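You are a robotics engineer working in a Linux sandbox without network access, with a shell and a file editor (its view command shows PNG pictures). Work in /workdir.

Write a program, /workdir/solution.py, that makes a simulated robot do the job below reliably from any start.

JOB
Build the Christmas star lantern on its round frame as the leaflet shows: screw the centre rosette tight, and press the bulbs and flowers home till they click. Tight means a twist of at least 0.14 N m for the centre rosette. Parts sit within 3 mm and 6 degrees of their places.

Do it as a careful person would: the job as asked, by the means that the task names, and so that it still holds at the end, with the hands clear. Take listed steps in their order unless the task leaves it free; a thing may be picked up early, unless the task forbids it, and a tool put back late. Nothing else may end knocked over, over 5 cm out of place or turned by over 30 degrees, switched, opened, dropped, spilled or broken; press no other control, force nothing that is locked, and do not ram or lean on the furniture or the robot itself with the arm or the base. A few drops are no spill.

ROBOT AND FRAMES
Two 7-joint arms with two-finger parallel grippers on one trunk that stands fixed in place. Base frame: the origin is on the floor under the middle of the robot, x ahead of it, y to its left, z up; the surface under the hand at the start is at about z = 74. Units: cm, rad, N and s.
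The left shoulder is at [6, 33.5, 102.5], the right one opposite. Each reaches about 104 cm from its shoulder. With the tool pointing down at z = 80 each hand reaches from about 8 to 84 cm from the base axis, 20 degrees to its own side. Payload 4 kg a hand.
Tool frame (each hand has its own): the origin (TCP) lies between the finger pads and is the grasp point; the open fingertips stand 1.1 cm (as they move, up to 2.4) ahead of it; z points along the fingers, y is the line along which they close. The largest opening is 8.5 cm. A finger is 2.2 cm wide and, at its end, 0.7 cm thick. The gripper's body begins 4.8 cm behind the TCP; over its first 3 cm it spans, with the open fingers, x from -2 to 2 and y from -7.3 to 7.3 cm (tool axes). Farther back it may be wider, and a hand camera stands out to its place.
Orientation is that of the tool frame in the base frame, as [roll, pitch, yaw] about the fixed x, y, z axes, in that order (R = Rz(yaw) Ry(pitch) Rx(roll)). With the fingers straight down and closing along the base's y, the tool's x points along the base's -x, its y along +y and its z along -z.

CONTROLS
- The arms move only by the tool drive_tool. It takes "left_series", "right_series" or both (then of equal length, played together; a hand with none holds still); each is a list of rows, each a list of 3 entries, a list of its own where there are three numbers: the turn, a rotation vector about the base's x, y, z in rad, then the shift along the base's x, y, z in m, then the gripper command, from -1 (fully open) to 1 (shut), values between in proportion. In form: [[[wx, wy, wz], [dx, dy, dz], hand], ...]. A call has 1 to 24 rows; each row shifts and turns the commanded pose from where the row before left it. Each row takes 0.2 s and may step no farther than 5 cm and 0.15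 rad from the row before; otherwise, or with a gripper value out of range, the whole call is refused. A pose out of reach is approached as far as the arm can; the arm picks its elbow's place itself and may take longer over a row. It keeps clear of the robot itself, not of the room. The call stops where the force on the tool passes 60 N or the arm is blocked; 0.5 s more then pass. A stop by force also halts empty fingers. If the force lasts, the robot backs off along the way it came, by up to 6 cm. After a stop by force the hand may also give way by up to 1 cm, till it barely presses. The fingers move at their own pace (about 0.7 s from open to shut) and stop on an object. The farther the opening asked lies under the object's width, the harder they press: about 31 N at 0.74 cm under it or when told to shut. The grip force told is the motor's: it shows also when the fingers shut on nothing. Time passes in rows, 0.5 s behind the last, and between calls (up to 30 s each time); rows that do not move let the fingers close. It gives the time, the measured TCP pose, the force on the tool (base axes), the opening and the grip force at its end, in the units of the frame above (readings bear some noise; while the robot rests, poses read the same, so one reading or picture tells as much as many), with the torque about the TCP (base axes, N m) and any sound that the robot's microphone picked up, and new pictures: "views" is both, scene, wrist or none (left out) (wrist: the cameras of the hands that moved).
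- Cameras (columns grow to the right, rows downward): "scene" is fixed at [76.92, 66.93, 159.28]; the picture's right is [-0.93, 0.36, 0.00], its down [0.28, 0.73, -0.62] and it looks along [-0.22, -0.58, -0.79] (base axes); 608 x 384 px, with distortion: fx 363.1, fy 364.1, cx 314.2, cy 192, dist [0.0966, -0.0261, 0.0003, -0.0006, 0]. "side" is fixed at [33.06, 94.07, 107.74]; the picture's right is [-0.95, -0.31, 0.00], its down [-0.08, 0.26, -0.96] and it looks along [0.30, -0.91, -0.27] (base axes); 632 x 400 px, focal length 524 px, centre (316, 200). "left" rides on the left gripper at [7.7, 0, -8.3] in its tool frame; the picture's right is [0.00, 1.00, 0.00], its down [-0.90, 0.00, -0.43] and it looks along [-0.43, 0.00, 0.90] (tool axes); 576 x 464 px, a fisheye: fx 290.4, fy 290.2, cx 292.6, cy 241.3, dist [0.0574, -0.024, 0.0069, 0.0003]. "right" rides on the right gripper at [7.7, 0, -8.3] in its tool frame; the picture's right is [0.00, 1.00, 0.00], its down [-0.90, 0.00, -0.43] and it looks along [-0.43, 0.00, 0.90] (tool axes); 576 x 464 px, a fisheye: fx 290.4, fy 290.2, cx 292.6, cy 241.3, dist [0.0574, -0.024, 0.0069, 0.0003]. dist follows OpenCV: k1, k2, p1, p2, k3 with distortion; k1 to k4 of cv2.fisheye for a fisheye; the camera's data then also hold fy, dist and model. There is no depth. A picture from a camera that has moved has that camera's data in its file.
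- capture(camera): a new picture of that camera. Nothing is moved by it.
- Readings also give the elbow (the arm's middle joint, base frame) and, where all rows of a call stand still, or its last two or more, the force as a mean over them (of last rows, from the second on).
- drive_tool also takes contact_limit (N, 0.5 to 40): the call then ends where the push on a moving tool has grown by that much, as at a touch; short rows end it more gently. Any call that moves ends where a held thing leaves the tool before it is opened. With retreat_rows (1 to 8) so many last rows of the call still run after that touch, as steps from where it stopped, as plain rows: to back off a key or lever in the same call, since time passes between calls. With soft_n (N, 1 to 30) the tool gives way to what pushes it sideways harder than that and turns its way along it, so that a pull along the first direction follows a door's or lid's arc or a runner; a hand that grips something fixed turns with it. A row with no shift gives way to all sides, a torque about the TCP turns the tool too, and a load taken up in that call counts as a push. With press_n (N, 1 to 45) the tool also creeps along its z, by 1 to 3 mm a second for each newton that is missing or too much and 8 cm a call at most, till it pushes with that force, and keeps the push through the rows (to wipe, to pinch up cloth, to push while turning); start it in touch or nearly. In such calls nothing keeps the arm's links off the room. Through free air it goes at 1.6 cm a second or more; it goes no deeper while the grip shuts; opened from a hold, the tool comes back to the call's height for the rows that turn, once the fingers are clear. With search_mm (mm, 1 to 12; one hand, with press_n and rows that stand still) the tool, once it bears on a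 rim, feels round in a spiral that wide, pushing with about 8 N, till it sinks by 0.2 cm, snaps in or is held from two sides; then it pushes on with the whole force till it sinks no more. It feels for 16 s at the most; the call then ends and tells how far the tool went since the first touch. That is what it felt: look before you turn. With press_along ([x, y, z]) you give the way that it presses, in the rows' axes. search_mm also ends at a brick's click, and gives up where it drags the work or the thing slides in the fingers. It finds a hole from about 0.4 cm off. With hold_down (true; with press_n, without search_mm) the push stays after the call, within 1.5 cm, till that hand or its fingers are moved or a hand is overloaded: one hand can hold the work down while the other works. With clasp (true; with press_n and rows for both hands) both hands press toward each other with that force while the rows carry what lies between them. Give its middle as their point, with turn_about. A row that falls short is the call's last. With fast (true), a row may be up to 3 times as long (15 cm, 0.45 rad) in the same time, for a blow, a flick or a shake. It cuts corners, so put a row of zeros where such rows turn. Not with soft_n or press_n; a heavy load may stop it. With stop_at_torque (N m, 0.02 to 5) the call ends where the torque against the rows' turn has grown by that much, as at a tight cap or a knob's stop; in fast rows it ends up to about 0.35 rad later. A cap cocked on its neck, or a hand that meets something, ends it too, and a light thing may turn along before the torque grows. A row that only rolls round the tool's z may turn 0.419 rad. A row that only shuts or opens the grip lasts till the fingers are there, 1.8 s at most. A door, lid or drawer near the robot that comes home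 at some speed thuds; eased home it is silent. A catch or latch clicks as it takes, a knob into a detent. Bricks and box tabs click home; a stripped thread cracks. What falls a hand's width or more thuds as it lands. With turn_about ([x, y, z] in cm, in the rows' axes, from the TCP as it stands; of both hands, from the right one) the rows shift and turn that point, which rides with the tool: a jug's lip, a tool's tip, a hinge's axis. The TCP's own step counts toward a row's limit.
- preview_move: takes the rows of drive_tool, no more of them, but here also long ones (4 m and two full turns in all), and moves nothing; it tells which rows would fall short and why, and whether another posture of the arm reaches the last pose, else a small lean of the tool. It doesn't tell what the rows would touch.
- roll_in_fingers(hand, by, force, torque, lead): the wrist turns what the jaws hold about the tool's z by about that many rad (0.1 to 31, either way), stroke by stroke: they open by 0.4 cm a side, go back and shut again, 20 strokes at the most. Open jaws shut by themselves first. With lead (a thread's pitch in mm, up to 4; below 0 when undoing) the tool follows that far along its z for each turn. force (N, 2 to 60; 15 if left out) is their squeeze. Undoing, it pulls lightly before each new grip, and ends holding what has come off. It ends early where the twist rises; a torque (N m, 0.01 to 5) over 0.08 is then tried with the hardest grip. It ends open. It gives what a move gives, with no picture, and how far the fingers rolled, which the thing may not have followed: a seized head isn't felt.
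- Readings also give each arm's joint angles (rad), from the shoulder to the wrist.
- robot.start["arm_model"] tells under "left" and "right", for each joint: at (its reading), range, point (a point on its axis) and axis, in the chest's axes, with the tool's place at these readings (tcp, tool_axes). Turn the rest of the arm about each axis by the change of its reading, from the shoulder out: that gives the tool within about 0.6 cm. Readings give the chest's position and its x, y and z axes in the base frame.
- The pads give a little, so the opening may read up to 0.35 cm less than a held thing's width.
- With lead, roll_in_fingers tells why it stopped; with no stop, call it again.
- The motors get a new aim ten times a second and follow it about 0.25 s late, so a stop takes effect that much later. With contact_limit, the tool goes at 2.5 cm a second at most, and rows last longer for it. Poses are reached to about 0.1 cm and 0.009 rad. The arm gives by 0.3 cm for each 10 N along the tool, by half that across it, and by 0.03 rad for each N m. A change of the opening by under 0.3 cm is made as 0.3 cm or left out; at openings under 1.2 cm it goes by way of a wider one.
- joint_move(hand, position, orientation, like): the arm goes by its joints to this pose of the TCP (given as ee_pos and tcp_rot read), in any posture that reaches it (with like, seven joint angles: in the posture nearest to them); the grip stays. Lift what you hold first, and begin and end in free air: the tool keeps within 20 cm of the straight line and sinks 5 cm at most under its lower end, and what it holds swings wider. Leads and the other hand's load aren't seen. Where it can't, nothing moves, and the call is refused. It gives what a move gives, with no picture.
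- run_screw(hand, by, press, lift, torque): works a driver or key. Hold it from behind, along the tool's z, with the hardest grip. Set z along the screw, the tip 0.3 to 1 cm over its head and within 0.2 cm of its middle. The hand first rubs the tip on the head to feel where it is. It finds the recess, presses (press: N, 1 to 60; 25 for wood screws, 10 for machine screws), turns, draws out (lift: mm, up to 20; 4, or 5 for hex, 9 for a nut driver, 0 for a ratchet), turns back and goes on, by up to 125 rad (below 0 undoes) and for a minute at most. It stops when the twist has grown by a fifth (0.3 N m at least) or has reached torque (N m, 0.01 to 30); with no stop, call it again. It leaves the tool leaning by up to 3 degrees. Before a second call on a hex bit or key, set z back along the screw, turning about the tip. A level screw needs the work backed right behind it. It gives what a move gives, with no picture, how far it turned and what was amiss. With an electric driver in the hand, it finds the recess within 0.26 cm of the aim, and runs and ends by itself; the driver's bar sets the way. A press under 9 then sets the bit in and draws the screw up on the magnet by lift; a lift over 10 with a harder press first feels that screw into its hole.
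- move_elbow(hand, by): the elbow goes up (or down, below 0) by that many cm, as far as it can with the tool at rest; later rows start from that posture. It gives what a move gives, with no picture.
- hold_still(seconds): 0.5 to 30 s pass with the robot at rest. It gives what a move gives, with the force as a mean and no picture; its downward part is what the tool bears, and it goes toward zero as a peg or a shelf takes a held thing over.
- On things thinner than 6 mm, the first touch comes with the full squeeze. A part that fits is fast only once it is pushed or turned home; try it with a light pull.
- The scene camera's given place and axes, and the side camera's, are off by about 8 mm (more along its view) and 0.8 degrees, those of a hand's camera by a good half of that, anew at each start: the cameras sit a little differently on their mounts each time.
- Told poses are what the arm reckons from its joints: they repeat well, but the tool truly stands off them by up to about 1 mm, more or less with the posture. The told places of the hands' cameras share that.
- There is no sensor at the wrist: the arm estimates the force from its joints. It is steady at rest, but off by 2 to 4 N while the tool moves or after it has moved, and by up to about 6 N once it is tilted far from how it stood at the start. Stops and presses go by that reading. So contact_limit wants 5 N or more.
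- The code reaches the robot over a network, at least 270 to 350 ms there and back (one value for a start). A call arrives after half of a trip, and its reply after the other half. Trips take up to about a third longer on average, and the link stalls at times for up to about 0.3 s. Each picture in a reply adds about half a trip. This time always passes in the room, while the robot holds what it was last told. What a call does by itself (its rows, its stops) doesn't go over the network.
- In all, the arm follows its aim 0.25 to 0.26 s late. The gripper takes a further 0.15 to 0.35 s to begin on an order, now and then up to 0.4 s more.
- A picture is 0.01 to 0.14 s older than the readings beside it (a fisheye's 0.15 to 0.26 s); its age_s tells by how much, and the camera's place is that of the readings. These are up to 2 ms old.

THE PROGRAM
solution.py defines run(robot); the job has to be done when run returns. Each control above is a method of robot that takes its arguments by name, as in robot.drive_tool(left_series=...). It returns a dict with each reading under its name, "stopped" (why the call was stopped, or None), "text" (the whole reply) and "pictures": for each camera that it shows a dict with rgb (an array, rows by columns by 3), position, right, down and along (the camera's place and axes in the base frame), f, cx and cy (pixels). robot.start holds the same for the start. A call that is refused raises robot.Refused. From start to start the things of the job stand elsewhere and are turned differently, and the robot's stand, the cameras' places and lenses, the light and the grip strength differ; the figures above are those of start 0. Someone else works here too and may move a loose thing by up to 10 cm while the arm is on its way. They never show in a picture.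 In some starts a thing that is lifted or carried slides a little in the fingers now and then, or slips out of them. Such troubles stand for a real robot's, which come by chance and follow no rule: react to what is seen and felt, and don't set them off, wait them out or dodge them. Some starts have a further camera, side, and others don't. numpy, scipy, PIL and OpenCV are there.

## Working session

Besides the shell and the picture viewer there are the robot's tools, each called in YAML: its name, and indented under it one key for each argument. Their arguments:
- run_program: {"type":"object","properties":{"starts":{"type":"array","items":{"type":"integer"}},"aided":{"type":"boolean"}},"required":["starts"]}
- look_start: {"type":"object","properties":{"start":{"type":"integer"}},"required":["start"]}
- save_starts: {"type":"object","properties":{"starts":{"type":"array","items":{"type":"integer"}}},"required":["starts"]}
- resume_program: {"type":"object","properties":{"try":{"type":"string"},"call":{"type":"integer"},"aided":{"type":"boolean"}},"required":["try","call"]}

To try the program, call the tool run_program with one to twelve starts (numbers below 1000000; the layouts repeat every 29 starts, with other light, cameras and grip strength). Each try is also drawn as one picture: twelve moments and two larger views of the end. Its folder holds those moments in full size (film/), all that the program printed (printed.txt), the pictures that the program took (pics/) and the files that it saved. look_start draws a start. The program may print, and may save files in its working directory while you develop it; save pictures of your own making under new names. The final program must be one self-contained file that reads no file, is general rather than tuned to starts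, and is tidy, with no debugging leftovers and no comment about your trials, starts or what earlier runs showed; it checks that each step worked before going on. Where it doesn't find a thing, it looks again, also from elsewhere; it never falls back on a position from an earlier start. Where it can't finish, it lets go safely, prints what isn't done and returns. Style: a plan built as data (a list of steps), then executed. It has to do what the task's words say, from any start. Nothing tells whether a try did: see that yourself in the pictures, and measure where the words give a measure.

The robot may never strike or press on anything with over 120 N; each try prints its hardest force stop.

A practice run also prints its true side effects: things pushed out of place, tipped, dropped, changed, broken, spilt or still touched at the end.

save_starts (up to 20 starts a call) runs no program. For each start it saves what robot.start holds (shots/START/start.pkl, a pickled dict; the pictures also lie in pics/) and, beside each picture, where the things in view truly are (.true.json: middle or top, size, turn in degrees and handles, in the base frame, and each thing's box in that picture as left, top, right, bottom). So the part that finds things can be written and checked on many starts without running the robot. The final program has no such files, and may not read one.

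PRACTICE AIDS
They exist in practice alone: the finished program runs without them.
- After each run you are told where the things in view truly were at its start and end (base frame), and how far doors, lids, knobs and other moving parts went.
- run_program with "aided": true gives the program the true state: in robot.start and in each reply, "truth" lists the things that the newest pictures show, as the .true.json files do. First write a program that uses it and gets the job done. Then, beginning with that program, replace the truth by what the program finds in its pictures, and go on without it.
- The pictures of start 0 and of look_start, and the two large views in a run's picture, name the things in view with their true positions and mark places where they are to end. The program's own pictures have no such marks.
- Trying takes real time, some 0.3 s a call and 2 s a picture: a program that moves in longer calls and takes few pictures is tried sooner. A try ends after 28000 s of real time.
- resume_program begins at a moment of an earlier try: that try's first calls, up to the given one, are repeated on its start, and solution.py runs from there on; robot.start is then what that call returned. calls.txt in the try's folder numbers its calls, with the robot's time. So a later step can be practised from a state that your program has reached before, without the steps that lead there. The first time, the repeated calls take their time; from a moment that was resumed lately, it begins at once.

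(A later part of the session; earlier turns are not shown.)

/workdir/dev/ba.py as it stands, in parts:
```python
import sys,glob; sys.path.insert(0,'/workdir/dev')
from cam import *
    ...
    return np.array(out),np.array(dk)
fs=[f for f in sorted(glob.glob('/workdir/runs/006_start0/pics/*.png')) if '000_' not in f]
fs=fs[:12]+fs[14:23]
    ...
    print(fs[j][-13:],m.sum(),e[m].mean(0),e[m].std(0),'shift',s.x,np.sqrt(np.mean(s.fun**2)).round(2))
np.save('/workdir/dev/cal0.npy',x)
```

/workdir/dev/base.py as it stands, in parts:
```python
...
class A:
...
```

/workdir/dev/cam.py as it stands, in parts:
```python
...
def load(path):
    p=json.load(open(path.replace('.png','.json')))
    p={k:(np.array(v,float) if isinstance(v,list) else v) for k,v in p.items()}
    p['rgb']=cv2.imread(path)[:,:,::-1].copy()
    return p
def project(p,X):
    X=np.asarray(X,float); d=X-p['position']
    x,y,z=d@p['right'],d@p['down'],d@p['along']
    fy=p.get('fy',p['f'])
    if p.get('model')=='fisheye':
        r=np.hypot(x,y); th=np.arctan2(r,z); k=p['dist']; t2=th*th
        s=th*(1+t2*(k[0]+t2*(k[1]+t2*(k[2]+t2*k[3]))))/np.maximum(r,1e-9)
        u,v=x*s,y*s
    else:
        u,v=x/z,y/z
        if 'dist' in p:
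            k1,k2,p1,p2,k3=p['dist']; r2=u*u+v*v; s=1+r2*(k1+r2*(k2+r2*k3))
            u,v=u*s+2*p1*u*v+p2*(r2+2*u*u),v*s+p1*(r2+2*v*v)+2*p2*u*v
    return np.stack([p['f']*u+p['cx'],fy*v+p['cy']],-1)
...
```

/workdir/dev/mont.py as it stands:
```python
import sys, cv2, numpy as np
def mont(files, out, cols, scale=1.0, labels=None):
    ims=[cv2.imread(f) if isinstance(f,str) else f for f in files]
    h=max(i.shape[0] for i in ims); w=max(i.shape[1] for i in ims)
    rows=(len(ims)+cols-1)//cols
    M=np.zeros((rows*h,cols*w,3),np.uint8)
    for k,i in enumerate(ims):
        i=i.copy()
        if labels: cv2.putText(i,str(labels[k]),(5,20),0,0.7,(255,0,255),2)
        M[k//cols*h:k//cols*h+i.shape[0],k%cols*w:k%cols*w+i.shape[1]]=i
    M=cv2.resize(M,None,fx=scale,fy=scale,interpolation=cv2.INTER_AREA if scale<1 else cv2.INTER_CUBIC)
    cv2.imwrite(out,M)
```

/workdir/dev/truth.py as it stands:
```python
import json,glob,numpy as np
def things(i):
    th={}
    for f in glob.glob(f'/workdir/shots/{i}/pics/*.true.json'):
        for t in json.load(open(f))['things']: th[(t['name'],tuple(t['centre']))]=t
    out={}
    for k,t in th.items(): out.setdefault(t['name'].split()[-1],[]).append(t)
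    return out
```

```bash
cd /workdir; cat > dev/p1_vision.py <<'E'
"""Builds the star lantern: five points, the centre rosette, five flowers and five bulbs.

Lengths are in cm and angles in degrees. A pose is a 4 x 4 matrix in the base frame. Every part
has its origin in the middle of its foot, on the axis of the hole or stem that it is fitted by.
"""
from dataclasses import dataclass, field, replace

import cv2
import numpy as np
from scipy import ndimage
from scipy.optimize import least_squares
from scipy.spatial.transform import Rotation

# ---------------------------------------------------------------- geometry

UP = np.array([0.0, 0.0, 1.0])


def toward(angle):
    """Level unit vector(s) at an angle from the base's x."""
    a = np.radians(angle)
    return np.stack([np.cos(a), np.sin(a), np.zeros_like(a)], -1)


def bearing(v):
    return float(np.degrees(np.arctan2(v[1], v[0])))


def wrap(angle, period=360.0):
    return (angle + period / 2) % period - period / 2


def pose(place=(0, 0, 0), yaw=0.0, pitch=0.0):
    T = np.eye(4)
    T[:3, :3] = Rotation.from_euler("yz", [pitch, yaw], degrees=True).as_matrix()
    T[:3, 3] = place
    return T


def nudged(T, change):
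    """T, shifted by change[:3] and turned about its origin by the rotation vector change[3:]."""
    T = T.copy()
    T[:3, :3] = Rotation.from_rotvec(change[3:], degrees=True).as_matrix() @ T[:3, :3]
    T[:3, 3] += change[:3]
    return T


def shifted(T, shift):
    return nudged(T, np.r_[shift, 0, 0, 0])


def carry(T, points):
    return np.asarray(points, float) @ T[:3, :3].T + T[:3, 3]


def yaw_of(T):
    return bearing(T[:3, 0])


def lean_of(T):
    return float(np.degrees(np.arccos(np.clip(T[2, 2], -1, 1))))


def apart(A, B):
    """Level distance between two poses."""
    return float(np.linalg.norm(A[:2, 3] - B[:2, 3]))


def circle(radius, z, x=0.0, n=24):
    return radius * toward(np.arange(n) * 360 / n) + [x, 0, z]


def lathe(*profile):
    """Points on a body of revolution, given as (radius, height) pairs."""
    return np.vstack([circle(radius, z) for radius, z in profile])


def mirrored(z, *half):
    """Polygon that is symmetric about x, from the corners of its left half."""
    corners = list(half) + [(x, -y) for x, y in half[::-1] if y]
    return np.array([(x, y, z) for x, y in corners], float)


def petals(count, outer, tip, z):
    """Scalloped outline with a round petal of radius tip on the x axis."""
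    arc = tip * toward(np.linspace(-60, 60, 7)) + [outer - tip, 0, z]
    return np.vstack([carry(pose(yaw=360 * k / count), arc) for k in range(count)])


def spaced(corners, step):
    """Evenly spaced points along a closed line, and the line's direction at each."""
    loop = np.vstack([corners, corners[:1]])
    run = np.r_[0, np.cumsum(np.linalg.norm(np.diff(loop, axis=0), axis=1))]
    n = max(12, int(run[-1] / step))
    at = (np.arange(n) + 0.5) * run[-1] / n

    def point(s):
        return np.stack([np.interp(s % run[-1], run, loop[:, k]) for k in range(3)], -1)

    along = point(at + 0.05) - point(at - 0.05)
    return point(at), along / np.linalg.norm(along, axis=1, keepdims=True)


# ---------------------------------------------------------------- pictures

# Weights on red, green and blue that are high inside a patch and fall off across its edge.
YELLOW = (1.0, 0.0, -1.0)
RED = (1.0, -1.0, 0.0)
GREEN = (-1.0, 1.0, 0.0)
PALE = (0.0, 0.5, 0.5)
DARK = (-0.33, -0.34, -0.33)


@dataclass
class Patch:
    """A coloured patch of a thing: a flat outline, or the silhouette of a convex solid."""
    points: np.ndarray
    colour: tuple
    solid: bool = False
    step: float = 0.2

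    def moved(self, T):
        return replace(self, points=carry(T, self.points))


class View:
    """A hand camera's picture, with the camera's place corrected for how it sits on its mount."""

    def __init__(self, picture, mount):
        self.picture = picture
        self.rgb = cv2.GaussianBlur(np.asarray(picture["rgb"], np.float32), (0, 0), 0.7)
        self.focal = np.array([picture["f"], picture["fy"]])
        self.centre = np.array([picture["cx"], picture["cy"]])
        self.clear = np.ones(self.rgb.shape[:2], np.uint8)
        self.set_mount(mount)

    def set_mount(self, mount):
        told = np.array([self.picture[k] for k in ("right", "down", "along")], float).T
        self.eye = self.picture["position"] + told @ mount[:3]
        self.axes = told @ Rotation.from_rotvec(mount[3:], degrees=True).as_matrix()

    def project(self, points):
        d = (points - self.eye) @ self.axes
        radius = np.hypot(d[..., 0], d[..., 1]) + 1e-9
        angle = np.minimum(np.arctan2(radius, d[..., 2]), 1.6)
        bent = angle * np.polyval([*self.picture["dist"][::-1], 1.0], angle ** 2)
        return d[..., :2] * (bent / radius)[..., None] * self.focal + self.centre

    def hide(self, solid):
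        """Marks what a convex solid covers as not to be used."""
        hull = cv2.convexHull(self.project(solid).astype(np.int32))
        cv2.fillConvexPoly(self.clear, hull, 0)

    def sample(self, pixels):
        """Colours at a grid of pixels, and whether each shows the scene."""
        u, v = pixels.astype(np.float32).transpose(2, 0, 1)
        seen = cv2.remap(self.clear, u, v, cv2.INTER_NEAREST) > 0
        seen &= np.linalg.norm((pixels - self.centre) / self.focal, axis=-1) < 1.08
        return cv2.remap(self.rgb, u, v, cv2.INTER_LINEAR), seen

    def from_above(self, centre, half, cell):
        """The level plane through centre as a map: its points, their colours, which are seen."""
        steps = np.arange(-half, half + cell / 2, cell)
        points = np.stack(np.broadcast_arrays(steps[:, None], steps[None, :], 0.0), -1) + centre
        return (points, *self.sample(self.project(points)))

    def outline(self, patch):
        """Points along a patch's edge as seen from here, and the outward normals in the picture."""
        corners = patch.points
        if patch.solid:
            rays = corners - self.eye
            ahead = rays.mean(0) / np.linalg.norm(rays.mean(0))
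            across = np.linalg.svd(ahead[None])[2][1:]
            flat = rays @ across.T / (rays @ ahead)[:, None]
            corners = corners[cv2.convexHull(flat.astype(np.float32), returnPoints=False)[:, 0]]
        points, along = spaced(corners, patch.step)
        pixels = self.project(points)
        normals = (self.project(points + 0.02 * along) - pixels)[:, ::-1] * [1, -1]
        normals /= np.linalg.norm(normals, axis=1, keepdims=True) + 1e-9
        return points, normals * np.sign(np.sum((pixels - pixels.mean(0)) * normals))


class Edges:
    """How strongly a view shows the expected edge at and beside each point of some patches."""

    def __init__(self, view, patches, reach):
        outlines = [view.outline(patch) for patch in patches]
        self.view = view
        self.points = np.vstack([points for points, _ in outlines])
        self.normals = np.vstack([normals for _, normals in outlines])
        self.owner = np.repeat(np.arange(len(patches)), [len(points) for points, _ in outlines])
        self.pixels = view.project(self.points)
        self.offsets = np.arange(-reach, reach + 0.25, 0.5)
        wider = np.arange(-reach - 1, reach + 1.25, 0.5)
        rgb, seen = view.sample(self.pixels[:, None] + wider[:, None] * self.normals[:, None])
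        colours = np.array([patch.colour for patch in patches])[self.owner]
        level = np.einsum("nkc,nc->nk", rgb, colours)
        light = ndimage.uniform_filter1d(rgb.max(2), 17, axis=1, mode="nearest")[:, 2:-2] + 20
        self.strength = (level[:, :-4] - level[:, 4:]) / light * (seen[:, :-4] & seen[:, 4:])
        self.seen = seen[:, len(wider) // 2]

    def nearest(self, spread):
        """Offset of the best edge near each point, in pixels, and its weight from 0 to 1."""
        s = self.strength
        peak = np.zeros(s.shape, bool)
        peak[:, 1:-1] = (s[:, 1:-1] >= s[:, :-2]) & (s[:, 1:-1] > s[:, 2:])
        best = np.argmax(peak * s * np.exp(-0.5 * (self.offsets / spread) ** 2), axis=1)
        rows, k = np.arange(len(s)), np.clip(best, 1, s.shape[1] - 2)
        left, top, right = s[rows, k - 1], s[rows, k], s[rows, k + 1]
        fine = np.clip(0.25 * (right - left) / np.maximum(2 * top - left - right, 1e-6), -0.25, 0.25)
        return self.offsets[k] + fine, np.clip((top - 0.03) / 0.08, 0, 1) * peak[rows, best]

    def slopes(self, origin):
        """How far each point moves along its normal for each of the six changes of a pose."""
        arms = self.points - origin
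        moves = [np.broadcast_to(axis, arms.shape) for axis in np.eye(3)]
        moves += [np.radians(np.cross(axis, arms)) for axis in np.eye(3)]
        return np.stack([np.sum((self.view.project(self.points + 0.01 * move) - self.pixels)
                                * self.normals, 1) / 0.01 for move in moves], 1)

    def votes(self, shifts):
        """Mean edge strength for each row of shifts along the normals."""
        k = np.clip(np.rint((shifts - self.offsets[0]) * 2).astype(int), 0, len(self.offsets) - 1)
        return np.clip(self.strength, -0.05, 0.2)[np.arange(len(self.points)), k].mean(1)


@dataclass
class Match:
    """A pose fitted to a picture, with the share of its outline that is in view and borne out."""
    pose: np.ndarray
    support: float
    seen: float
    shares: np.ndarray


def fit(view, patches, guess, slack, search=0.0, twist=0.0):
    """Fits a thing's patches to a view.

    slack says how far each of the six pose values may be expected to stray from the guess;
    search (cm) and twist (degrees) span a level search that is made first.
    """
    T = guess
    if search:
        scale = view.focal[0] / np.linalg.norm(T[:3, 3] - view.eye)
        edges = Edges(view, [patch.moved(T) for patch in patches], np.ceil(1.5 * search * scale) + 4)
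        steps = np.linspace(-search, search, 2 * int(np.clip(search * scale / 1.5, 2, 10)) + 1)
        grid = np.meshgrid(steps, steps, 0, 0, 0, np.linspace(-twist, twist, 2 * int(twist / 1.5) + 1))
        changes = np.stack(grid, -1).reshape(-1, 6)
        T = nudged(T, changes[np.argmax(edges.votes(changes @ edges.slopes(T[:3, 3]).T))])
    prior = np.diag(np.r_[1 / np.maximum(slack, 1e-4), 2.0] ** 2)
    for spread in (5.0, 3.5, 2.5, 2.0, 2.0):
        edges = Edges(view, [patch.moved(T) for patch in patches], np.ceil(2 * spread))
        offset, weight = edges.nearest(spread)
        slopes = np.c_[edges.slopes(T[:3, 3]), np.ones(len(offset))]  # last: edges seem swollen
        turned = Rotation.from_matrix(T[:3, :3] @ guess[:3, :3].T).as_rotvec(degrees=True)
        strayed = np.r_[T[:3, 3] - guess[:3, 3], turned, 0]
        change = np.zeros(7)
        for _ in range(4):
            w = 0.25 * weight / (1 + ((offset - slopes @ change) / (0.4 * spread)) ** 2)
            change = np.linalg.solve(slopes.T @ (slopes * w[:, None]) + prior,
                                     slopes.T @ (w * offset) - prior @ strayed)
        T = nudged(T, change[:6])
    borne = (weight > 0.3) & (np.abs(offset - slopes @ change) < 1.3)
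    shares = np.bincount(edges.owner, borne) / np.bincount(edges.owner)
    return Match(T, borne.sum() / max(edges.seen.sum(), 1), edges.seen.mean(), shares)
E
cat > dev/ba2.py <<'E'
import sys,glob; sys.path.insert(0,'/workdir/dev')
from p1_vision import *
from cam import load
np.set_printoptions(precision=3,suppress=True,linewidth=170)
fs=[f for f in sorted(glob.glob('/workdir/runs/006_start0/pics/*.png')) if '000_' not in f]
fs=fs[:12]+fs[14:23]
x0=np.load('/workdir/dev/cal0.npy'); hand=[int('right' in f) for f in fs]
vs=[View(load(f),np.zeros(6)) for f in fs]
names='r1 r2 r3 z3 rh pinr pinh pegr pegh bossr bossh'.split()
g=np.array([10.33,10.93,6.7,1.6,0.5,0.3,1.2,0.4,0.75,1.2,1.6])
def patches(g):
    r1,r2,r3,z3,rh,pinr,pinh,pegr,pegh,br,bh=g; out=[]
    for k in range(5):
        out+=[Patch(lathe((pinr,0),(pinr,pinh-.2),(pinr-.15,pinh))+r1*toward(72.*k),YELLOW,True,0.15),Patch(lathe((pegr,0),(pegr,pegh-.05),(pegr-.05,pegh))+r2*toward(72.*k+36),YELLOW,True,0.15),Patch(circle(rh,z3)+r3*toward(72.*k),DARK,False,0.15)]
    return out+[Patch(lathe((br,0),(br,bh)),YELLOW,True,0.2)]
x=np.r_[g,x0[9:12],np.degrees(x0[12:15]),x0[15:18],np.degrees(x0[18:21]),63.54,4.69,75.4,1.64,63.44,4.8,75.4,1.64]
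def setup(x,j):
    h=hand[j]; vs[j].set_mount(x[11+6*h:17+6*h]); f=x[23+4*h:27+4*h]; return pose(f[:3],f[3])
for spread in (4,3,2,2,2):
    J=[];O=[];W=[];id=[];ow=[]
    for j,v in enumerate(vs):
        T=setup(x,j); P=[p.moved(T) for p in patches(x[:11])]; e=Edges(v,P,2*spread); o,w=e.nearest(spread)
        def sup(P):  # support function of each patch along the normals
            return np.concatenate([(v.project(p.points)@e.normals[e.owner==i].T).max(0) for i,p in enumerate(P)])
        s0=sup(P); cols=[]
        for k in range(len(x)):
            y=x.copy(); y[k]+=0.003; T=setup(y,j); cols.append((sup([p.moved(T) for p in patches(y[:11])])-s0)/0.003)
        J.append(np.array(cols).T);O.append(o);W.append(w);id.append(np.full(len(o),j));ow.append(e.owner)
    J=np.vstack(J);O=np.concatenate(O);W=np.concatenate(W);id=np.concatenate(id);ow=np.concatenate(ow); d=np.zeros(len(x))
    for _ in range(6):
        w=W/(1+((O-J@d)/(0.35*spread))**2); d=np.linalg.solve(J.T@(J*w[:,None])+np.eye(len(x)),J.T@(w*O))
    x=x+d; r=O-J@d; print(spread,np.median(abs(r[W>.5])),(W>.5).mean())
print(dict(zip(names,x[:11].round(3).tolist()))); print(x[11:17],x[17:23],x[23:27],x[27:]); np.save('/workdir/dev/cal1.npy',x)
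for j,v in enumerate(vs):
    T=setup(x,j); m=fit(v,patches(x[:11]),T,[1,1,1,0,0,3],0.5,3); print(fs[j][-13:],m.pose[:3,3]-T[:3,3],round(yaw_of(m.pose),2),round(m.support,2))
E
time python3 dev/ba2.py
```

```text
4 0.4387630087183041 0.9906661999766655
3 0.43607717686992964 0.9938366718027735
2 0.43130331509273206 0.9903347807816221
2 0.4297765292980427 0.9904775241562807
2 0.431681939690534 0.9906175605657471
{'r1': 10.242, 'r2': 10.842, 'r3': 6.635, 'z3': 1.473, 'rh': 0.431, 'pinr': 0.248, 'pinh': 0.868, 'pegr': 0.349, 'pegh': 0.553, 'bossr': 1.178, 'bossh': 1.334}
[-0.037 -0.341  0.646 -0.192  0.182 -0.232] [-0.167  0.059 -0.022  0.492  0.169 -0.069] [63.575  4.69  75.443  1.762] [63.436  4.825 75.518  1.589]
/003_left.png [-0.045 -0.031 -0.008] 1.74 0.99
/006_left.png [ 0.015  0.036 -0.006] 1.8 0.99
/008_left.png [-0.034  0.003 -0.027] 1.77 0.98
/011_left.png [-0.007  0.006 -0.031] 1.75 0.98
/013_left.png [-0.003  0.002  0.035] 1.76 0.98
/016_left.png [ 0.018  0.046 -0.   ] 1.77 0.97
/018_left.png [ 0.002 -0.009  0.018] 1.76 0.98
/021_left.png [ 0.05   0.068 -0.009] 1.83 0.94
/023_left.png [ 0.054  0.005 -0.012] 1.74 0.96
/026_left.png [-0.002 -0.021  0.035] 1.73 0.96
/028_left.png [-0.005 -0.029 -0.053] 1.66 0.99
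/031_left.png [ 0.002 -0.064 -0.004] 1.7 0.96
041_right.png [ 0.004 -0.001 -0.022] 1.58 0.96
044_right.png [-0.002  0.021 -0.011] 1.67 0.98
046_right.png [-0.002 -0.02   0.01 ] 1.61 0.96
049_right.png [ 0.004 -0.003  0.037] 1.59 0.96
051_right.png [0.001 0.014 0.017] 1.57 0.95
054_right.png [-0.008  0.028 -0.024] 1.57 0.94
056_right.png [-0.016  0.003 -0.001] 1.57 0.94
059_right.png [-0.015  0.004 -0.016] 1.56 0.94
061_right.png [ 0.009 -0.014  0.012] 1.59 0.97
real	0m5.582s
user	0m6.550s
sys	0m0.190s
```

```bash
cd /workdir; python3 - <<'E'
s=open('dev/ba2.py').read()
s=s.replace("fs=fs[:12]+fs[14:23]","fs=fs[:12]+fs[14:23]+['/workdir/runs/005_start0/pics/%s_left.png'%n for n in ('000','019','022','027','029')]+['/workdir/runs/007_start0/pics/%s_left.png'%n for n in ('035',)]")
open('dev/ba2.py','w').write(s)
E
time python3 dev/ba2.py | (head -7; tail -7)
```

```text
4 0.4456967914962725 0.9789950203712087
3 0.44836668363531745 0.9815877829524532
2 0.4410878256917944 0.9763941526800216
2 0.4422723500869722 0.9763941526800216
2 0.4408703972921395 0.9764171354392038
{'r1': 10.183, 'r2': 10.782, 'r3': 6.597, 'z3': 1.498, 'rh': 0.434, 'pinr': 0.25, 'pinh': 0.918, 'pegr': 0.351, 'pegh': 0.597, 'bossr': 1.168, 'bossh': 1.402}
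[-0.073 -0.349  0.751 -0.205  0.254 -0.09 ] [-0.171  0.034  0.1    0.471  0.183 -0.062] [63.567  4.694 75.428  1.639] [63.436  4.824 75.489  1.586]
real	0m6.345s
user	0m7.641s
sys	0m0.102s
```

```bash
cd /workdir; cat > dev/shape.py <<'E'
import sys,glob; sys.path.insert(0,'/workdir/dev')
from p1_vision import *
from cam import load
from mont import mont
np.set_printoptions(precision=3,suppress=True,linewidth=170)
cal=np.load('/workdir/dev/cal1.npy')
V=lambda n:View(load('/workdir/runs/'+n+'.png'),cal[11:17] if 'left' in n else cal[17:23])
def draw(v,patches,T,half=4,n=360,c=None):
    c=np.vstack([p.moved(T).points for p in patches]).mean(0) if c is None else c
    uv=v.project(c); s=half*v.focal[0]/np.linalg.norm(c-v.eye); k=n/(2*s)
    M=np.array([[k,0,n/2-k*uv[0]],[0,k,n/2-k*uv[1]]])
    im=cv2.warpAffine(np.ascontiguousarray(v.picture['rgb'][:,:,::-1]),M,(n,n),flags=cv2.INTER_CUBIC)
    for p in patches:
        for q in v.project(v.outline(p.moved(T))[0]): cv2.circle(im,tuple(np.rint(M@np.r_[q,1]).astype(int)),1,(255,255,0),-1)
    return im
def learn(make,g,items,free):
    g=np.array(g,float); Ts=[T for v,T in items]
    for it in range(6):
        A=np.eye(len(g))*np.array(free)**-2.0*.2;b=np.zeros(len(g))
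        for j,(v,_) in enumerate(items):
            m=fit(v,make(g),Ts[j],[1,1,0,0,0,5],0.6 if it==0 else 0,4); T=Ts[j]=m.pose
            P=[p.moved(T) for p in make(g)]; e=Edges(v,P,4); o,w=e.nearest(2)
            sup=lambda P:np.concatenate([(v.project(p.points)@e.normals[e.owner==i].T).max(0) for i,p in enumerate(P)])
            s0=sup(P); J=np.array([(sup([p.moved(T) for p in make(g+0.003*d)])-s0)/0.003 for d in np.eye(len(g))]).T
            w=w/(1+(o/1.0)**2); A+=J.T@(J*w[:,None]); b+=J.T@(w*o)
            if it==5: print(T[:3,3],round(yaw_of(T),1),round(m.support,2),m.shares)
        g+=np.linalg.solve(A,b)
    print(g); return g,Ts
if __name__=='__main__':
    ims=[]
    def point(g): return [Patch(mirrored(1.6,(g[0],g[1]),(g[2],g[3]),(g[4],g[5])),RED),Patch(mirrored(1.6,(g[6],0),(g[7],g[8]),(g[9],0)),PALE),Patch(circle(g[10],1.6),DARK,step=.15),Patch(circle(g[11],1.6,3.6),DARK,step=.15)]
    it=[(V(n),pose(p,y)) for n in ('005_start0/pics/032_left','006_start0/pics/035_left') for p,y in (([56.2,46.1,74.6],0),([56.7,37.5,74.6],3),([57.2,29.05,74.6],6))]+[(V('006_start0/pics/037_left'),pose(p,y)) for p,y in (([72.5,42.8,74.6],180),([73,34.26,74.6],183))]
    g,Ts=learn(point,[7.3,.25,-2.22,2.85,-4.85,.95,2.97,-1.82,1.75,-4.05,.85,.35],it,[.1]*12)
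    ims+=[draw(it[j][0],point(g),Ts[j],7) for j in (0,4,6)]
    def fl(g): return [Patch(circle(g[0],g[1]),YELLOW,step=.15),Patch(petals(8,g[2],.65,g[3]),GREEN)]
    it=[(V(n),pose(p,22.5-2)) for n in ('005_start0/pics/037_right','006_start0/pics/065_right','005_start0/pics/044_right') for p in ([55.5,-19.1,74.6],[55.3,-27.1,74.6],[55.0,-35.1,74.6],[65,-19.4,74.6],[64.8,-27.4,74.6])]
    for z in (1.4,1.6):
        Ts=[fit(v,fl([.95,z,2.1,z]),T,[1,1,0,0,0,10],.6,9) for v,T in it]; print(z,np.array([m.pose[:2,3] for m in Ts]).reshape(3,10),np.array([m.support for m in Ts]))
    ims+=[draw(it[j][0],fl([.95,z,2.1,z]),Ts[j].pose,3) for j in (0,6,11)]
    def ro(z): return [Patch(circle(1.13,z),RED,step=.15),Patch(petals(10,2.65,.7,z),YELLOW)]
    it=[(V(n),pose([64.6,-35.4,74.6],-2)) for n in ('005_start0/pics/037_right','006_start0/pics/065_right','005_start0/pics/042_right','005_start0/pics/039_right','009_start0/pics/005_right')]
    for z in (1.8,2.0,2.2):
        Ts=[fit(v,ro(z),T,[1,1,0,0,0,10],.6,9) for v,T in it]; print(z,np.array([m.pose[:2,3] for m in Ts]).ravel(),np.array([m.support for m in Ts]))
        if z==2: ims+=[draw(it[j][0],ro(z),Ts[j].pose,3.5) for j in (1,4)]
    bu=[Patch(lathe((.8,2.1),(1.0,2.7),(1.0,3.1),(.75,3.9),(.3,4.5)),YELLOW,True,.15),Patch(lathe((.9,1.2),(.9,2.1)),PALE,True,.15)]
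    ims+=[draw(V(n),bu,pose([74.05,-36.7,74.8]),3) for n in ('005_start0/pics/042_right','005_start0/pics/044_right','009_start0/pics/010_right')]
    ims+=[draw(V('008_start0/pics/120_right'),bu,pose([0,0,0]),3,c=np.array([73.4,7.1,76.4]))]
    mont(ims,'/workdir/dev/m1.png',4)
E
python3 dev/shape.py
```

```text
[56.237 45.843 74.6  ] 0.5 0.98 [0.993 0.975 0.938 1.   ]
[56.757 37.43  74.6  ] 3.6 0.96 [0.986 0.924 0.938 1.   ]
[57.27  29.043 74.6  ] 6.4 0.97 [0.986 0.975 0.906 1.   ]
[56.291 45.954 74.6  ] 0.3 0.95 [0.929 1.    0.938 1.   ]
[56.808 37.526 74.6  ] 3.5 0.91 [0.871 1.    0.812 1.   ]
[57.312 29.073 74.6  ] 6.6 0.98 [0.993 1.    0.844 1.   ]
[72.492 42.756 74.6  ] -179.7 0.98 [0.986 1.    0.906 1.   ]
[73.    34.228 74.6  ] -176.6 0.96 [0.986 0.962 0.844 1.   ]
[ 7.213  0.18  -2.183  2.78  -4.825  0.875  3.11  -1.774  1.725 -3.933  0.774  0.322]
1.4 [[ 55.563 -19.025  55.32  -27.095  55.079 -35.131  65.117 -19.366  64.852 -27.408]
 [ 55.564 -19.032  55.307 -27.036  55.044 -35.105  65.087 -19.357  64.835 -27.358]
 [ 55.703 -19.003  55.451 -27.079  55.208 -35.134  65.358 -19.281  65.065 -27.387]] [0.714 0.99  0.981 1.    0.99  0.371 1.    0.686 1.    1.    0.905 0.867 0.838 1.    0.981]
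1.6 [[ 55.639 -19.135  55.397 -27.108  55.159 -35.046  65.08  -19.471  64.821 -27.418]
 [ 55.605 -19.129  55.352 -27.043  55.09  -35.04   65.035 -19.443  64.787 -27.363]
 [ 55.497 -19.182  55.254 -27.103  55.037 -35.018  64.955 -19.46   64.675 -27.405]] [0.705 0.981 0.99  1.    0.99  0.371 1.    0.638 1.    1.    0.895 0.886 0.762 1.    1.   ]
1.8 [ 64.66  -35.555  64.66  -35.505  64.775 -35.407  64.561 -35.5    64.598 -35.537] [0.759 0.865 0.835 0.684 0.632]
2.0 [ 64.629 -35.458  64.611 -35.422  64.664 -35.412  64.615 -35.416  64.607 -35.407] [0.759 0.887 0.842 0.707 0.677]
2.2 [ 64.593 -35.357  64.561 -35.344  64.541 -35.407  64.666 -35.318  64.618 -35.269] [0.759 0.91  0.737 0.729 0.752]
```

View /workdir/dev/m1.png

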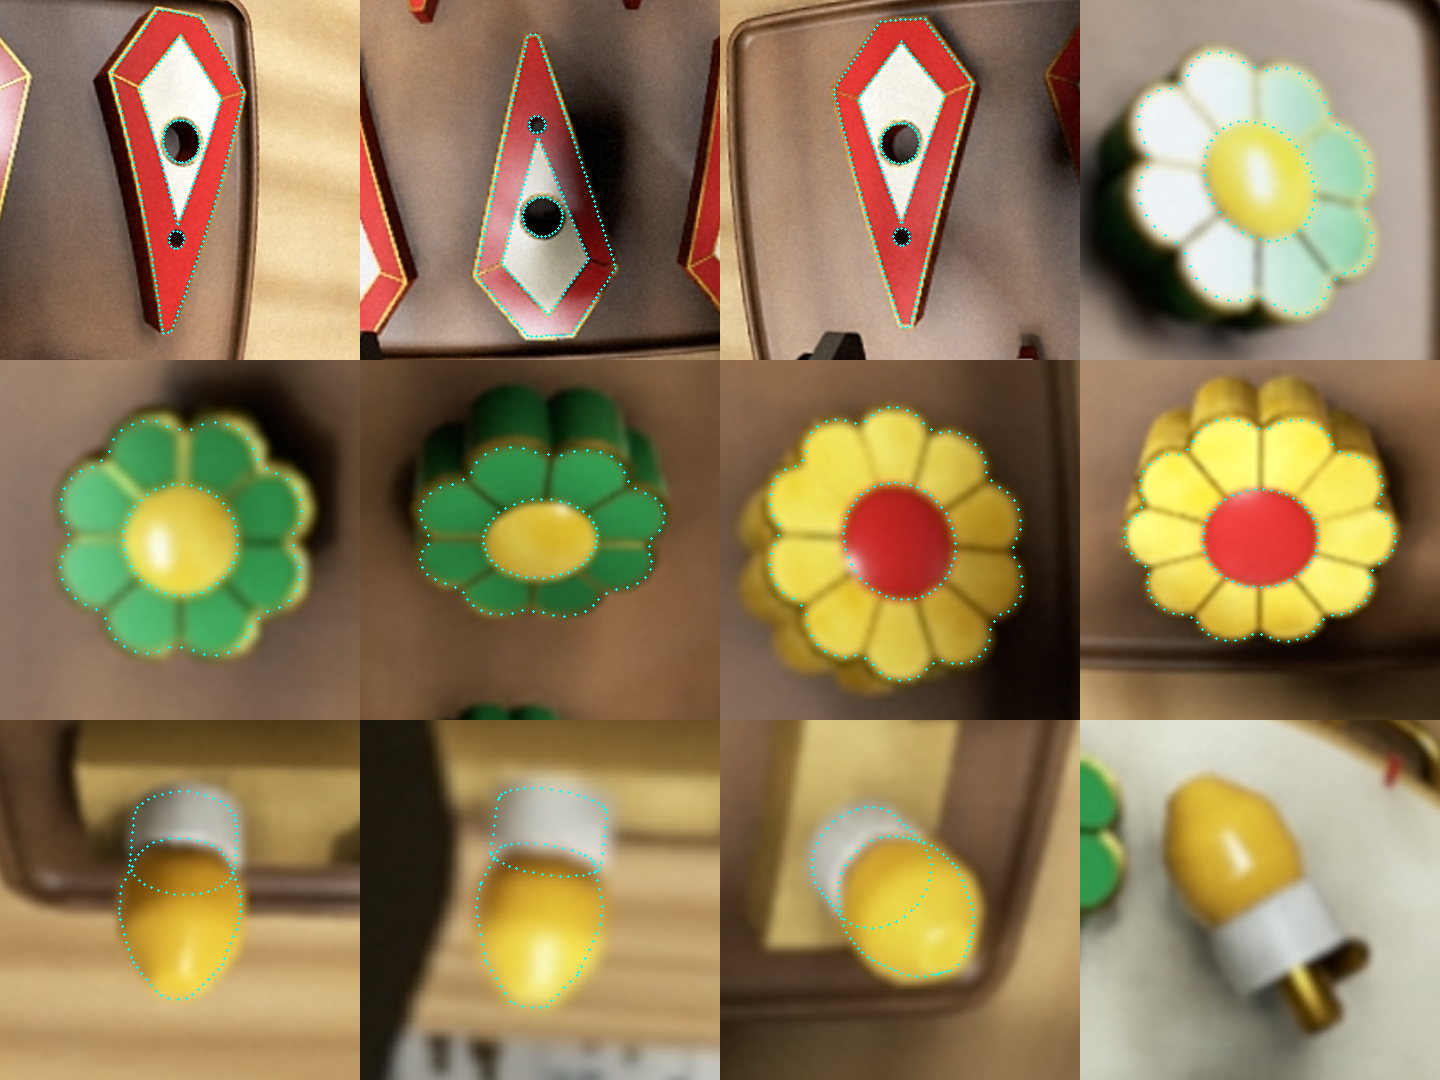

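```bash
cd /workdir; python3 - <<'E'
s=open('dev/p1_vision.py').read()
s=s[:s.index('@dataclass\nclass Match')]
s+='''@dataclass
class Match:
    """A pose fitted to pictures, and how well the last of them bears it out."""
    pose: np.ndarray
    support: float  # share of the outline in view that lies on an edge
    seen: float  # share of the outline that is in view
    shares: np.ndarray  # for each patch, the share of its outline that lies on an edge
    marks: tuple  # the points that lie on an edge (thing's axes), the edge's pixels and normals


def glance(view, patches, T):
    """A quick, rough score for a thing lying near the pose T."""
    edges = Edges(view, [patch.moved(T) for patch in patches], 3)
    return np.clip(edges.strength.max(1), 0, 0.25).mean()


def fit(views, patches, guess, slack, search=0.0, twist=0.0):
    """Fits a thing's patches to one or more views.

    slack says how far each of the six pose values may be expected to stray from the guess;
    search (cm) and twist (degrees) span a level search in the last view that is made first.
    """
    T = guess
    if search:
        scale = views[-1].focal[0] / np.linalg.norm(T[:3, 3] - views[-1].eye)
        edges = Edges(views[-1], [p.moved(T) for p in patches], np.ceil(1.5 * search * scale) + 6)
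        steps = np.linspace(-search, search, 2 * int(np.clip(search * scale / 1.5, 2, 10)) + 1)
        turns = np.linspace(-twist, twist, 2 * int(np.ceil(twist / 2)) + 1)
        changes = np.stack(np.meshgrid(steps, steps, 0, 0, 0, turns), -1).reshape(-1, 6)
        T = nudged(T, changes[np.argmax(edges.votes(changes @ edges.slopes(T[:3, 3]).T))])
    prior = np.diag(np.r_[1 / np.maximum(slack, 1e-4), 2.0] ** 2)
    for spread in (5.0, 3.5, 2.5, 2.0, 2.0):
        placed = [patch.moved(T) for patch in patches]
        edges = [Edges(view, placed, np.ceil(2 * spread)) for view in views]
        offset, weight = np.hstack([e.nearest(spread) for e in edges])
        # A seventh value lets all edges swell or shrink together, as blur and glare make them.
        slopes = np.c_[np.vstack([e.slopes(T[:3, 3]) for e in edges]), np.ones(len(offset))]
        turned = Rotation.from_matrix(T[:3, :3] @ guess[:3, :3].T).as_rotvec(degrees=True)
        strayed = np.r_[T[:3, 3] - guess[:3, 3], turned, 0]
        change = np.zeros(7)
        for _ in range(4):
            w = 0.25 * weight / (1 + ((offset - slopes @ change) / (0.4 * spread)) ** 2)
            change = np.linalg.solve(slopes.T @ (slopes * w[:, None]) + prior,
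                                     slopes.T @ (w * offset) - prior @ strayed)
        before, T = T, nudged(T, change[:6])
    last, n = edges[-1], len(edges[-1].points)
    on = ((weight > 0.3) & (np.abs(offset - slopes @ change) < 1.3))[-n:]
    marks = (carry(np.linalg.inv(before), last.points[on]),
             (last.pixels + offset[-n:, None] * last.normals)[on], last.normals[on])
    return Match(T, on.sum() / max(last.seen.sum(), 1), last.seen.mean(),
                 np.bincount(last.owner, on) / np.bincount(last.owner), marks)


def ring_mean(values, seen, inner, outer, cell):
    """For each cell of a map, the mean over a ring around it and the share of the ring in view."""
    n = int(np.ceil(outer / cell))
    radius = cell * np.hypot(*np.mgrid[-n:n + 1, -n:n + 1])
    ring = ((radius >= inner) & (radius <= outer)).astype(np.float32)
    total, share = (cv2.filter2D(np.float32(v), -1, ring / ring.sum(), borderType=cv2.BORDER_CONSTANT)
                    for v in (values * seen, seen))
    return total / np.maximum(share, 1e-3), share


def peaks(points, score, least, gap, most):
    """The points of a map at the highest peaks of a score; gap is in cells."""
    rows, columns = np.nonzero((score == ndimage.maximum_filter(score, 2 * gap + 1)) & (score > least))
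    best = np.argsort(-score[rows, columns])[:most]
    return points[rows[best], columns[best]]

'''
open('dev/p1_vision.py','w').write(s)
E
cat > dev/p2_things.py <<'E'

# ---------------------------------------------------------------- the lantern kit

FRAME_HEIGHT = 1.4  # the frame's face above the table
FRAME_RADIUS = 14.8
TRAY_HEIGHT = 0.6
SOCKET_RING, PIN_RING, PEG_RING = 6.6, 10.2, 10.8


@dataclass(eq=False)
class Kind:
    """What one kind of part looks like, how it is held and where it goes on the frame."""
    name: str
    hand: str
    patches: list  # the first is the round heart by which the part is spotted
    heart: tuple  # its radius and height
    body: np.ndarray  # convex hull
    period: float  # the turn after which it looks the same; 0 if it is round
    stands: float  # its foot above the table, where it is laid out
    width: float  # between the pads
    low: float  # the fingers' lowest corner above its foot
    tilts: tuple  # leans of the tool with which it may be held, the best first
    ring: float  # its seats: distance from the frame's middle, first bearing, height of the foot
    first: float
    seat: float
    post: float  # its foot above the seat when it just meets the post or socket
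    travel: float  # what is left of that once it has slid on freely
    clicks: bool = False

    def place(self, slot):
        """Its pose on the frame, in the frame's axes."""
        angle = self.first + 72.0 * slot
        return pose(self.ring * toward(angle) + self.seat * UP, angle)


POINT_OUTLINE = ((7.3, 0.27), (-2.2, 2.92), (-4.92, 0.97))
BULB_GLASS = Patch(lathe((0.75, 2.1), (0.97, 2.7), (1.0, 3.1), (0.8, 3.8), (0.35, 4.5)), YELLOW, True, 0.15)

POINT = Kind(
    "star point", "left",
    [Patch(circle(0.78, 1.6), DARK, step=0.15),
     Patch(circle(0.32, 1.6, PIN_RING - SOCKET_RING), DARK, step=0.15),
     Patch(mirrored(1.6, (3.11, 0), (-1.77, 1.73), (-3.93, 0)), PALE, step=0.25),
     Patch(mirrored(1.6, (7.21, 0.18), (-2.18, 2.78), (-4.83, 0.88)), RED, step=0.4)],
    heart=(0.8, 1.6), body=np.vstack([mirrored(z, *POINT_OUTLINE) for z in (0, 1.6)]), period=360,
    stands=TRAY_HEIGHT, width=4.6, low=0.4, tilts=(10, 20, 30, 0),
    ring=SOCKET_RING, first=0, seat=0.0, post=1.6, travel=0.0)
ROSETTE = Kind(
    "centre rosette", "right",
    [Patch(circle(1.13, 2.02), RED, step=0.12), Patch(petals(10, 2.65, 0.7, 2.0), YELLOW)],
    heart=(1.13, 2.0), body=lathe((2.7, 0), (2.7, 2.1)), period=36,
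    stands=TRAY_HEIGHT, width=5.2, low=0.4, tilts=(25, 32, 15),
    ring=0.0, first=0, seat=1.6, post=1.2, travel=0.4)
FLOWER = Kind(
    "flower", "right",
    [Patch(circle(0.95, 1.56), YELLOW, step=0.12), Patch(petals(8, 2.1, 0.65, 1.55), GREEN)],
    heart=(0.95, 1.55), body=lathe((2.2, 0), (2.2, 1.7)), period=45,
    stands=TRAY_HEIGHT, width=4.3, low=0.35, tilts=(27, 33, 39, 15),
    ring=PEG_RING, first=36, seat=0.0, post=0.75, travel=0.15, clicks=True)
BULB = Kind(
    "bulb", "right", [BULB_GLASS],
    heart=(1.0, 3.1), body=lathe((0.3, 0), (0.9, 1.0), (1.05, 3.1), (0.4, 4.5)), period=0,
    stands=TRAY_HEIGHT + 0.2, width=2.0, low=1.4, tilts=(27, 33, 15),
    ring=SOCKET_RING, first=0, seat=0.6, post=1.0, travel=0.15, clicks=True)
KINDS = (POINT, ROSETTE, FLOWER, BULB)

BOSS = Patch(lathe((1.17, 0), (1.17, 1.4)), YELLOW, True)
PIN = Patch(lathe((0.25, 0), (0.25, 0.72), (0.1, 0.92)) + [PIN_RING - SOCKET_RING, 0, 0], YELLOW, True, 0.15)
PEG = Patch(lathe((0.35, 0), (0.35, 0.55), (0.3, 0.6)), YELLOW, True, 0.15)
SOCKET = Patch(circle(0.43, 1.5), DARK, step=0.12)


def frame_patches(fitted):
    """What there is to see of the frame, given the (kind, slot) pairs that are on it."""
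    patches = [replace(ROSETTE.patches[0].moved(ROSETTE.place(0)), step=0.4)
               if (ROSETTE, 0) in fitted else BOSS]
    for slot in range(5):
        arm = replace(POINT.patches[2], step=0.7) if (POINT, slot) in fitted else PIN
        gap = replace(FLOWER.patches[0], step=0.3) if (FLOWER, slot) in fitted else PEG
        patches += [arm.moved(POINT.place(slot)), gap.moved(FLOWER.place(slot))]
        if (BULB, slot) not in fitted:
            patches.append(SOCKET.moved(POINT.place(slot)))
    return patches


def spot_frame(view, table, fitted):
    """Looks for the frame anywhere in a view: first its pale disc, then what stands on it."""
    cell = 0.4
    below = np.r_[view.eye[:2] + 25 * view.axes[:2, 2], table + FRAME_HEIGHT]
    points, rgb, seen = view.from_above(below, 48, cell)
    pale = np.minimum(rgb[..., 2] / (rgb[..., 0] + 10), 1.0)
    inside, share = ring_mean(pale, seen, FRAME_RADIUS - 2.5, FRAME_RADIUS - 0.5, cell)
    outside, _ = ring_mean(pale, seen, FRAME_RADIUS + 0.3, FRAME_RADIUS + 2.3, cell)
    patches = frame_patches(fitted)
    for centre in peaks(points, (inside - outside) * share, 0.04, 10, 3):
        yaws = sorted(np.arange(-36, 36, 3.0), key=lambda a: -glance(view, patches, pose(centre, a)))
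        match = max((fit([view], patches, pose(centre, yaw), [2, 2, 1.5, 0, 0, 5], 1.5, 3) for yaw in yaws[:4]),
                    key=lambda m: m.support)
        if match.support > 0.6 and match.seen > 0.4:
            return match
    return None


def convincing(kind, match):
    """Whether a match is surely a part of this kind."""
    if match.seen < 0.6 or match.shares[0] < 0.5:
        return False
    return match.support > 0.8 if kind is BULB else match.shares[1:].max() > 0.55 and match.support > 0.6


def spot_parts(view, kind, table):
    """The poses of all upright parts of a kind that a view shows."""
    cell, (radius, height) = 0.15, kind.heart
    below = np.r_[view.eye[:2] + 20 * view.axes[:2, 2], table + kind.stands + height]
    points, rgb, seen = view.from_above(below, 26, cell)
    level = rgb @ kind.patches[0].colour
    inside, share = ring_mean(level, seen, 0, radius - 0.15, cell)
    outside, _ = ring_mean(level, seen, radius + 0.15, radius + 0.6, cell)
    light, _ = ring_mean(rgb.max(2), seen, 0, radius + 0.6, cell)
    found = []
    for heart in peaks(points, (inside - outside) / (light + 20) * (share > 0.9), 0.15, 8, 14):
        foot = heart - height * UP
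        yaws = np.arange(0, kind.period or 1, min(9, kind.period / 5) or 1)
        yaw = max(yaws, key=lambda a: glance(view, kind.patches, pose(foot, a)))
        slack = [1, 1, 0.1 if kind is BULB else 0.5, 0, 0, 8 if kind.period else 0]
        match = fit([view], kind.patches, pose(foot, yaw), slack, 0.3, 4 if kind.period else 0)
        if convincing(kind, match) and all(apart(match.pose, T) > 1.5 for T in found):
            found.append(match.pose)
    return found

E
cat > dev/t_spot.py <<'E'
import sys,pickle,time; sys.path.insert(0,'/workdir/dev')
exec(open('/workdir/dev/p1_vision.py').read()+open('/workdir/dev/p2_things.py').read())
from truth import things
np.set_printoptions(precision=2,suppress=True,linewidth=170)
for i in range(29):
    d=pickle.load(open(f'/workdir/shots/{i}/start.pkl','rb')); t=things(i); out=[]
    f=t['frame'][0]; c=np.array(f['centre'][:2])-0.9*toward(f['yaw']+90.)[:2]
    t0=time.time()
    for h in ('left','right'):
        v=View(d['pictures'][h],np.zeros(6)); m=spot_frame(v,74,set())
        out.append(None if m is None else (m.pose[:3,3]-np.r_[c,75.4],round(wrap(yaw_of(m.pose)-f['yaw']-90,72),1),round(float(m.support),2)))
    print(i,*out,[len(spot_parts(v,k,74)) for k in KINDS[1:]],round(time.time()-t0,1))
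E
python3 dev/t_spot.py
```

```text
0 (array([-0.23, -0.24,  0.72]), -0.5, 0.93) (array([0.06, 0.05, 0.4 ]), -0.3, 0.85) [0, 5, 7] 0.9
1 (array([ 0.13, -0.16, -0.05]), 0.1, 1.0) (array([0.11, 0.17, 0.63]), 0.0, 0.99) [0, 5, 8] 0.9
2 (array([-0.59, -0.02, -0.14]), 0.1, 0.96) (array([-0.68, -0.25,  0.37]), 0.2, 0.99) [1, 5, 6] 0.9
3 (array([-0.74,  0.44,  0.54]), 0.1, 0.95) (array([ 0.02, -0.26, -0.83]), 0.1, 0.99) [1, 5, 10] 0.9
4 (array([-0.1 ,  0.09,  0.52]), -0.0, 0.95) (array([-0.03,  0.53,  0.47]), 0.1, 1.0) [1, 5, 8] 0.9
5 (array([-0.32,  0.02, -0.56]), 0.1, 1.0) (array([ 1.  , -0.04, -0.02]), -0.2, 0.89) [1, 5, 4] 0.8
6 (array([-0.77,  0.32,  0.76]), -0.2, 0.99) (array([-0.14,  0.13, -0.48]), -0.3, 1.0) [1, 5, 7] 0.8
7 (array([ 0.37, -0.75,  0.14]), 0.2, 0.89) (array([-0.17,  0.21,  0.45]), -0.2, 0.94) [0, 5, 4] 0.8
8 (array([0.51, 0.03, 0.56]), 0.2, 0.99) (array([-0.53,  0.21,  0.74]), 0.1, 0.99) [1, 5, 5] 0.8
9 (array([-0.2 , -0.36,  0.49]), -0.8, 1.0) (array([ 0.28, -0.04, -0.63]), -0.5, 0.99) [1, 5, 7] 0.8
10 (array([-0.06, -0.05,  0.17]), -0.1, 0.98) (array([-0.  , -0.26,  1.09]), 0.5, 0.96) [1, 5, 8] 0.8
11 (array([-0.65, -0.76,  0.26]), -0.2, 0.98) (array([-0.35,  0.16, -0.35]), 0.2, 0.98) [1, 5, 8] 0.8
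12 (array([-0.09, -0.29, -0.03]), -0.3, 0.9) (array([-0.12, -0.01, -0.51]), -0.1, 1.0) [1, 5, 6] 0.9
13 (array([-0.4 ,  0.04, -0.2 ]), -0.7, 0.98) (array([-0.5 ,  0.15, -0.52]), -0.3, 0.99) [1, 5, 9] 0.9
14 (array([ 0.73,  0.01, -0.62]), -0.5, 0.93) (array([0.07, 0.03, 0.18]), -0.4, 0.99) [1, 5, 10] 0.9
15 (array([-0.31,  0.49, -0.82]), 0.1, 0.78) (array([-0.03, -0.45,  0.31]), -0.2, 0.86) [0, 5, 3] 0.8
16 (array([-1.19, -0.01,  0.42]), -1.0, 0.91) (array([ 0.23, -0.13, -0.64]), -0.5, 0.96) [1, 5, 6] 0.9
17 (array([ 0.24, -0.37,  0.31]), -0.1, 0.9) (array([ 0.39, -0.64, -0.59]), -0.1, 1.0) [1, 5, 8] 0.9
18 (array([ 0.57, -0.34, -0.35]), -0.0, 0.86) (array([-0.5 ,  0.05, -0.83]), -0.1, 0.98) [1, 5, 8] 0.9
19 (array([-0.03, -0.29, -0.08]), -0.6, 0.87) (array([ 0.07, -0.15,  0.55]), -0.5, 0.98) [1, 4, 7] 0.9
20 (array([-0.32,  0.  , -0.61]), -0.1, 0.93) (array([-0.12, -0.  , -0.06]), 0.4, 0.86) [0, 5, 7] 0.9
21 (array([ 0.08, -0.13,  0.3 ]), 0.3, 1.0) (array([ 0.46,  0.18, -1.1 ]), -0.1, 1.0) [1, 5, 10] 0.9
22 (array([-0.19, -0.24, -0.78]), -0.2, 0.87) (array([-0.06, -0.14, -0.15]), -0.3, 0.99) [1, 5, 2] 0.9
23 (array([ 0.3 ,  0.13, -1.42]), -0.3, 0.92) (array([-0.22,  0.17,  0.03]), -0.0, 1.0) [1, 5, 7] 0.9
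24 (array([ 0.25,  0.01, -0.23]), 0.3, 0.93) (array([ 0.25, -0.1 ,  1.02]), 0.4, 0.94) [1, 5, 10] 0.9
25 (array([ 0.43,  0.41, -0.26]), 0.2, 0.94) (array([-0.86,  0.13,  0.86]), -0.2, 1.0) [0, 5, 11] 0.9
26 (array([-0.28,  0.47,  0.01]), -0.7, 0.89) (array([-0.3 ,  0.08,  0.53]), -0.1, 0.97) [0, 5, 7] 0.9
27 (array([-0.04,  0.2 ,  0.49]), 0.3, 0.92) (array([-0.05, -0.23,  0.69]), -0.6, 0.92) [0, 5, 7] 0.9
28 (array([ 0.25, -0.4 , -0.46]), -0.2, 0.92) (array([-0.43, -0.03,  0.4 ]), -0.2, 0.98) [1, 5, 9] 0.9
```

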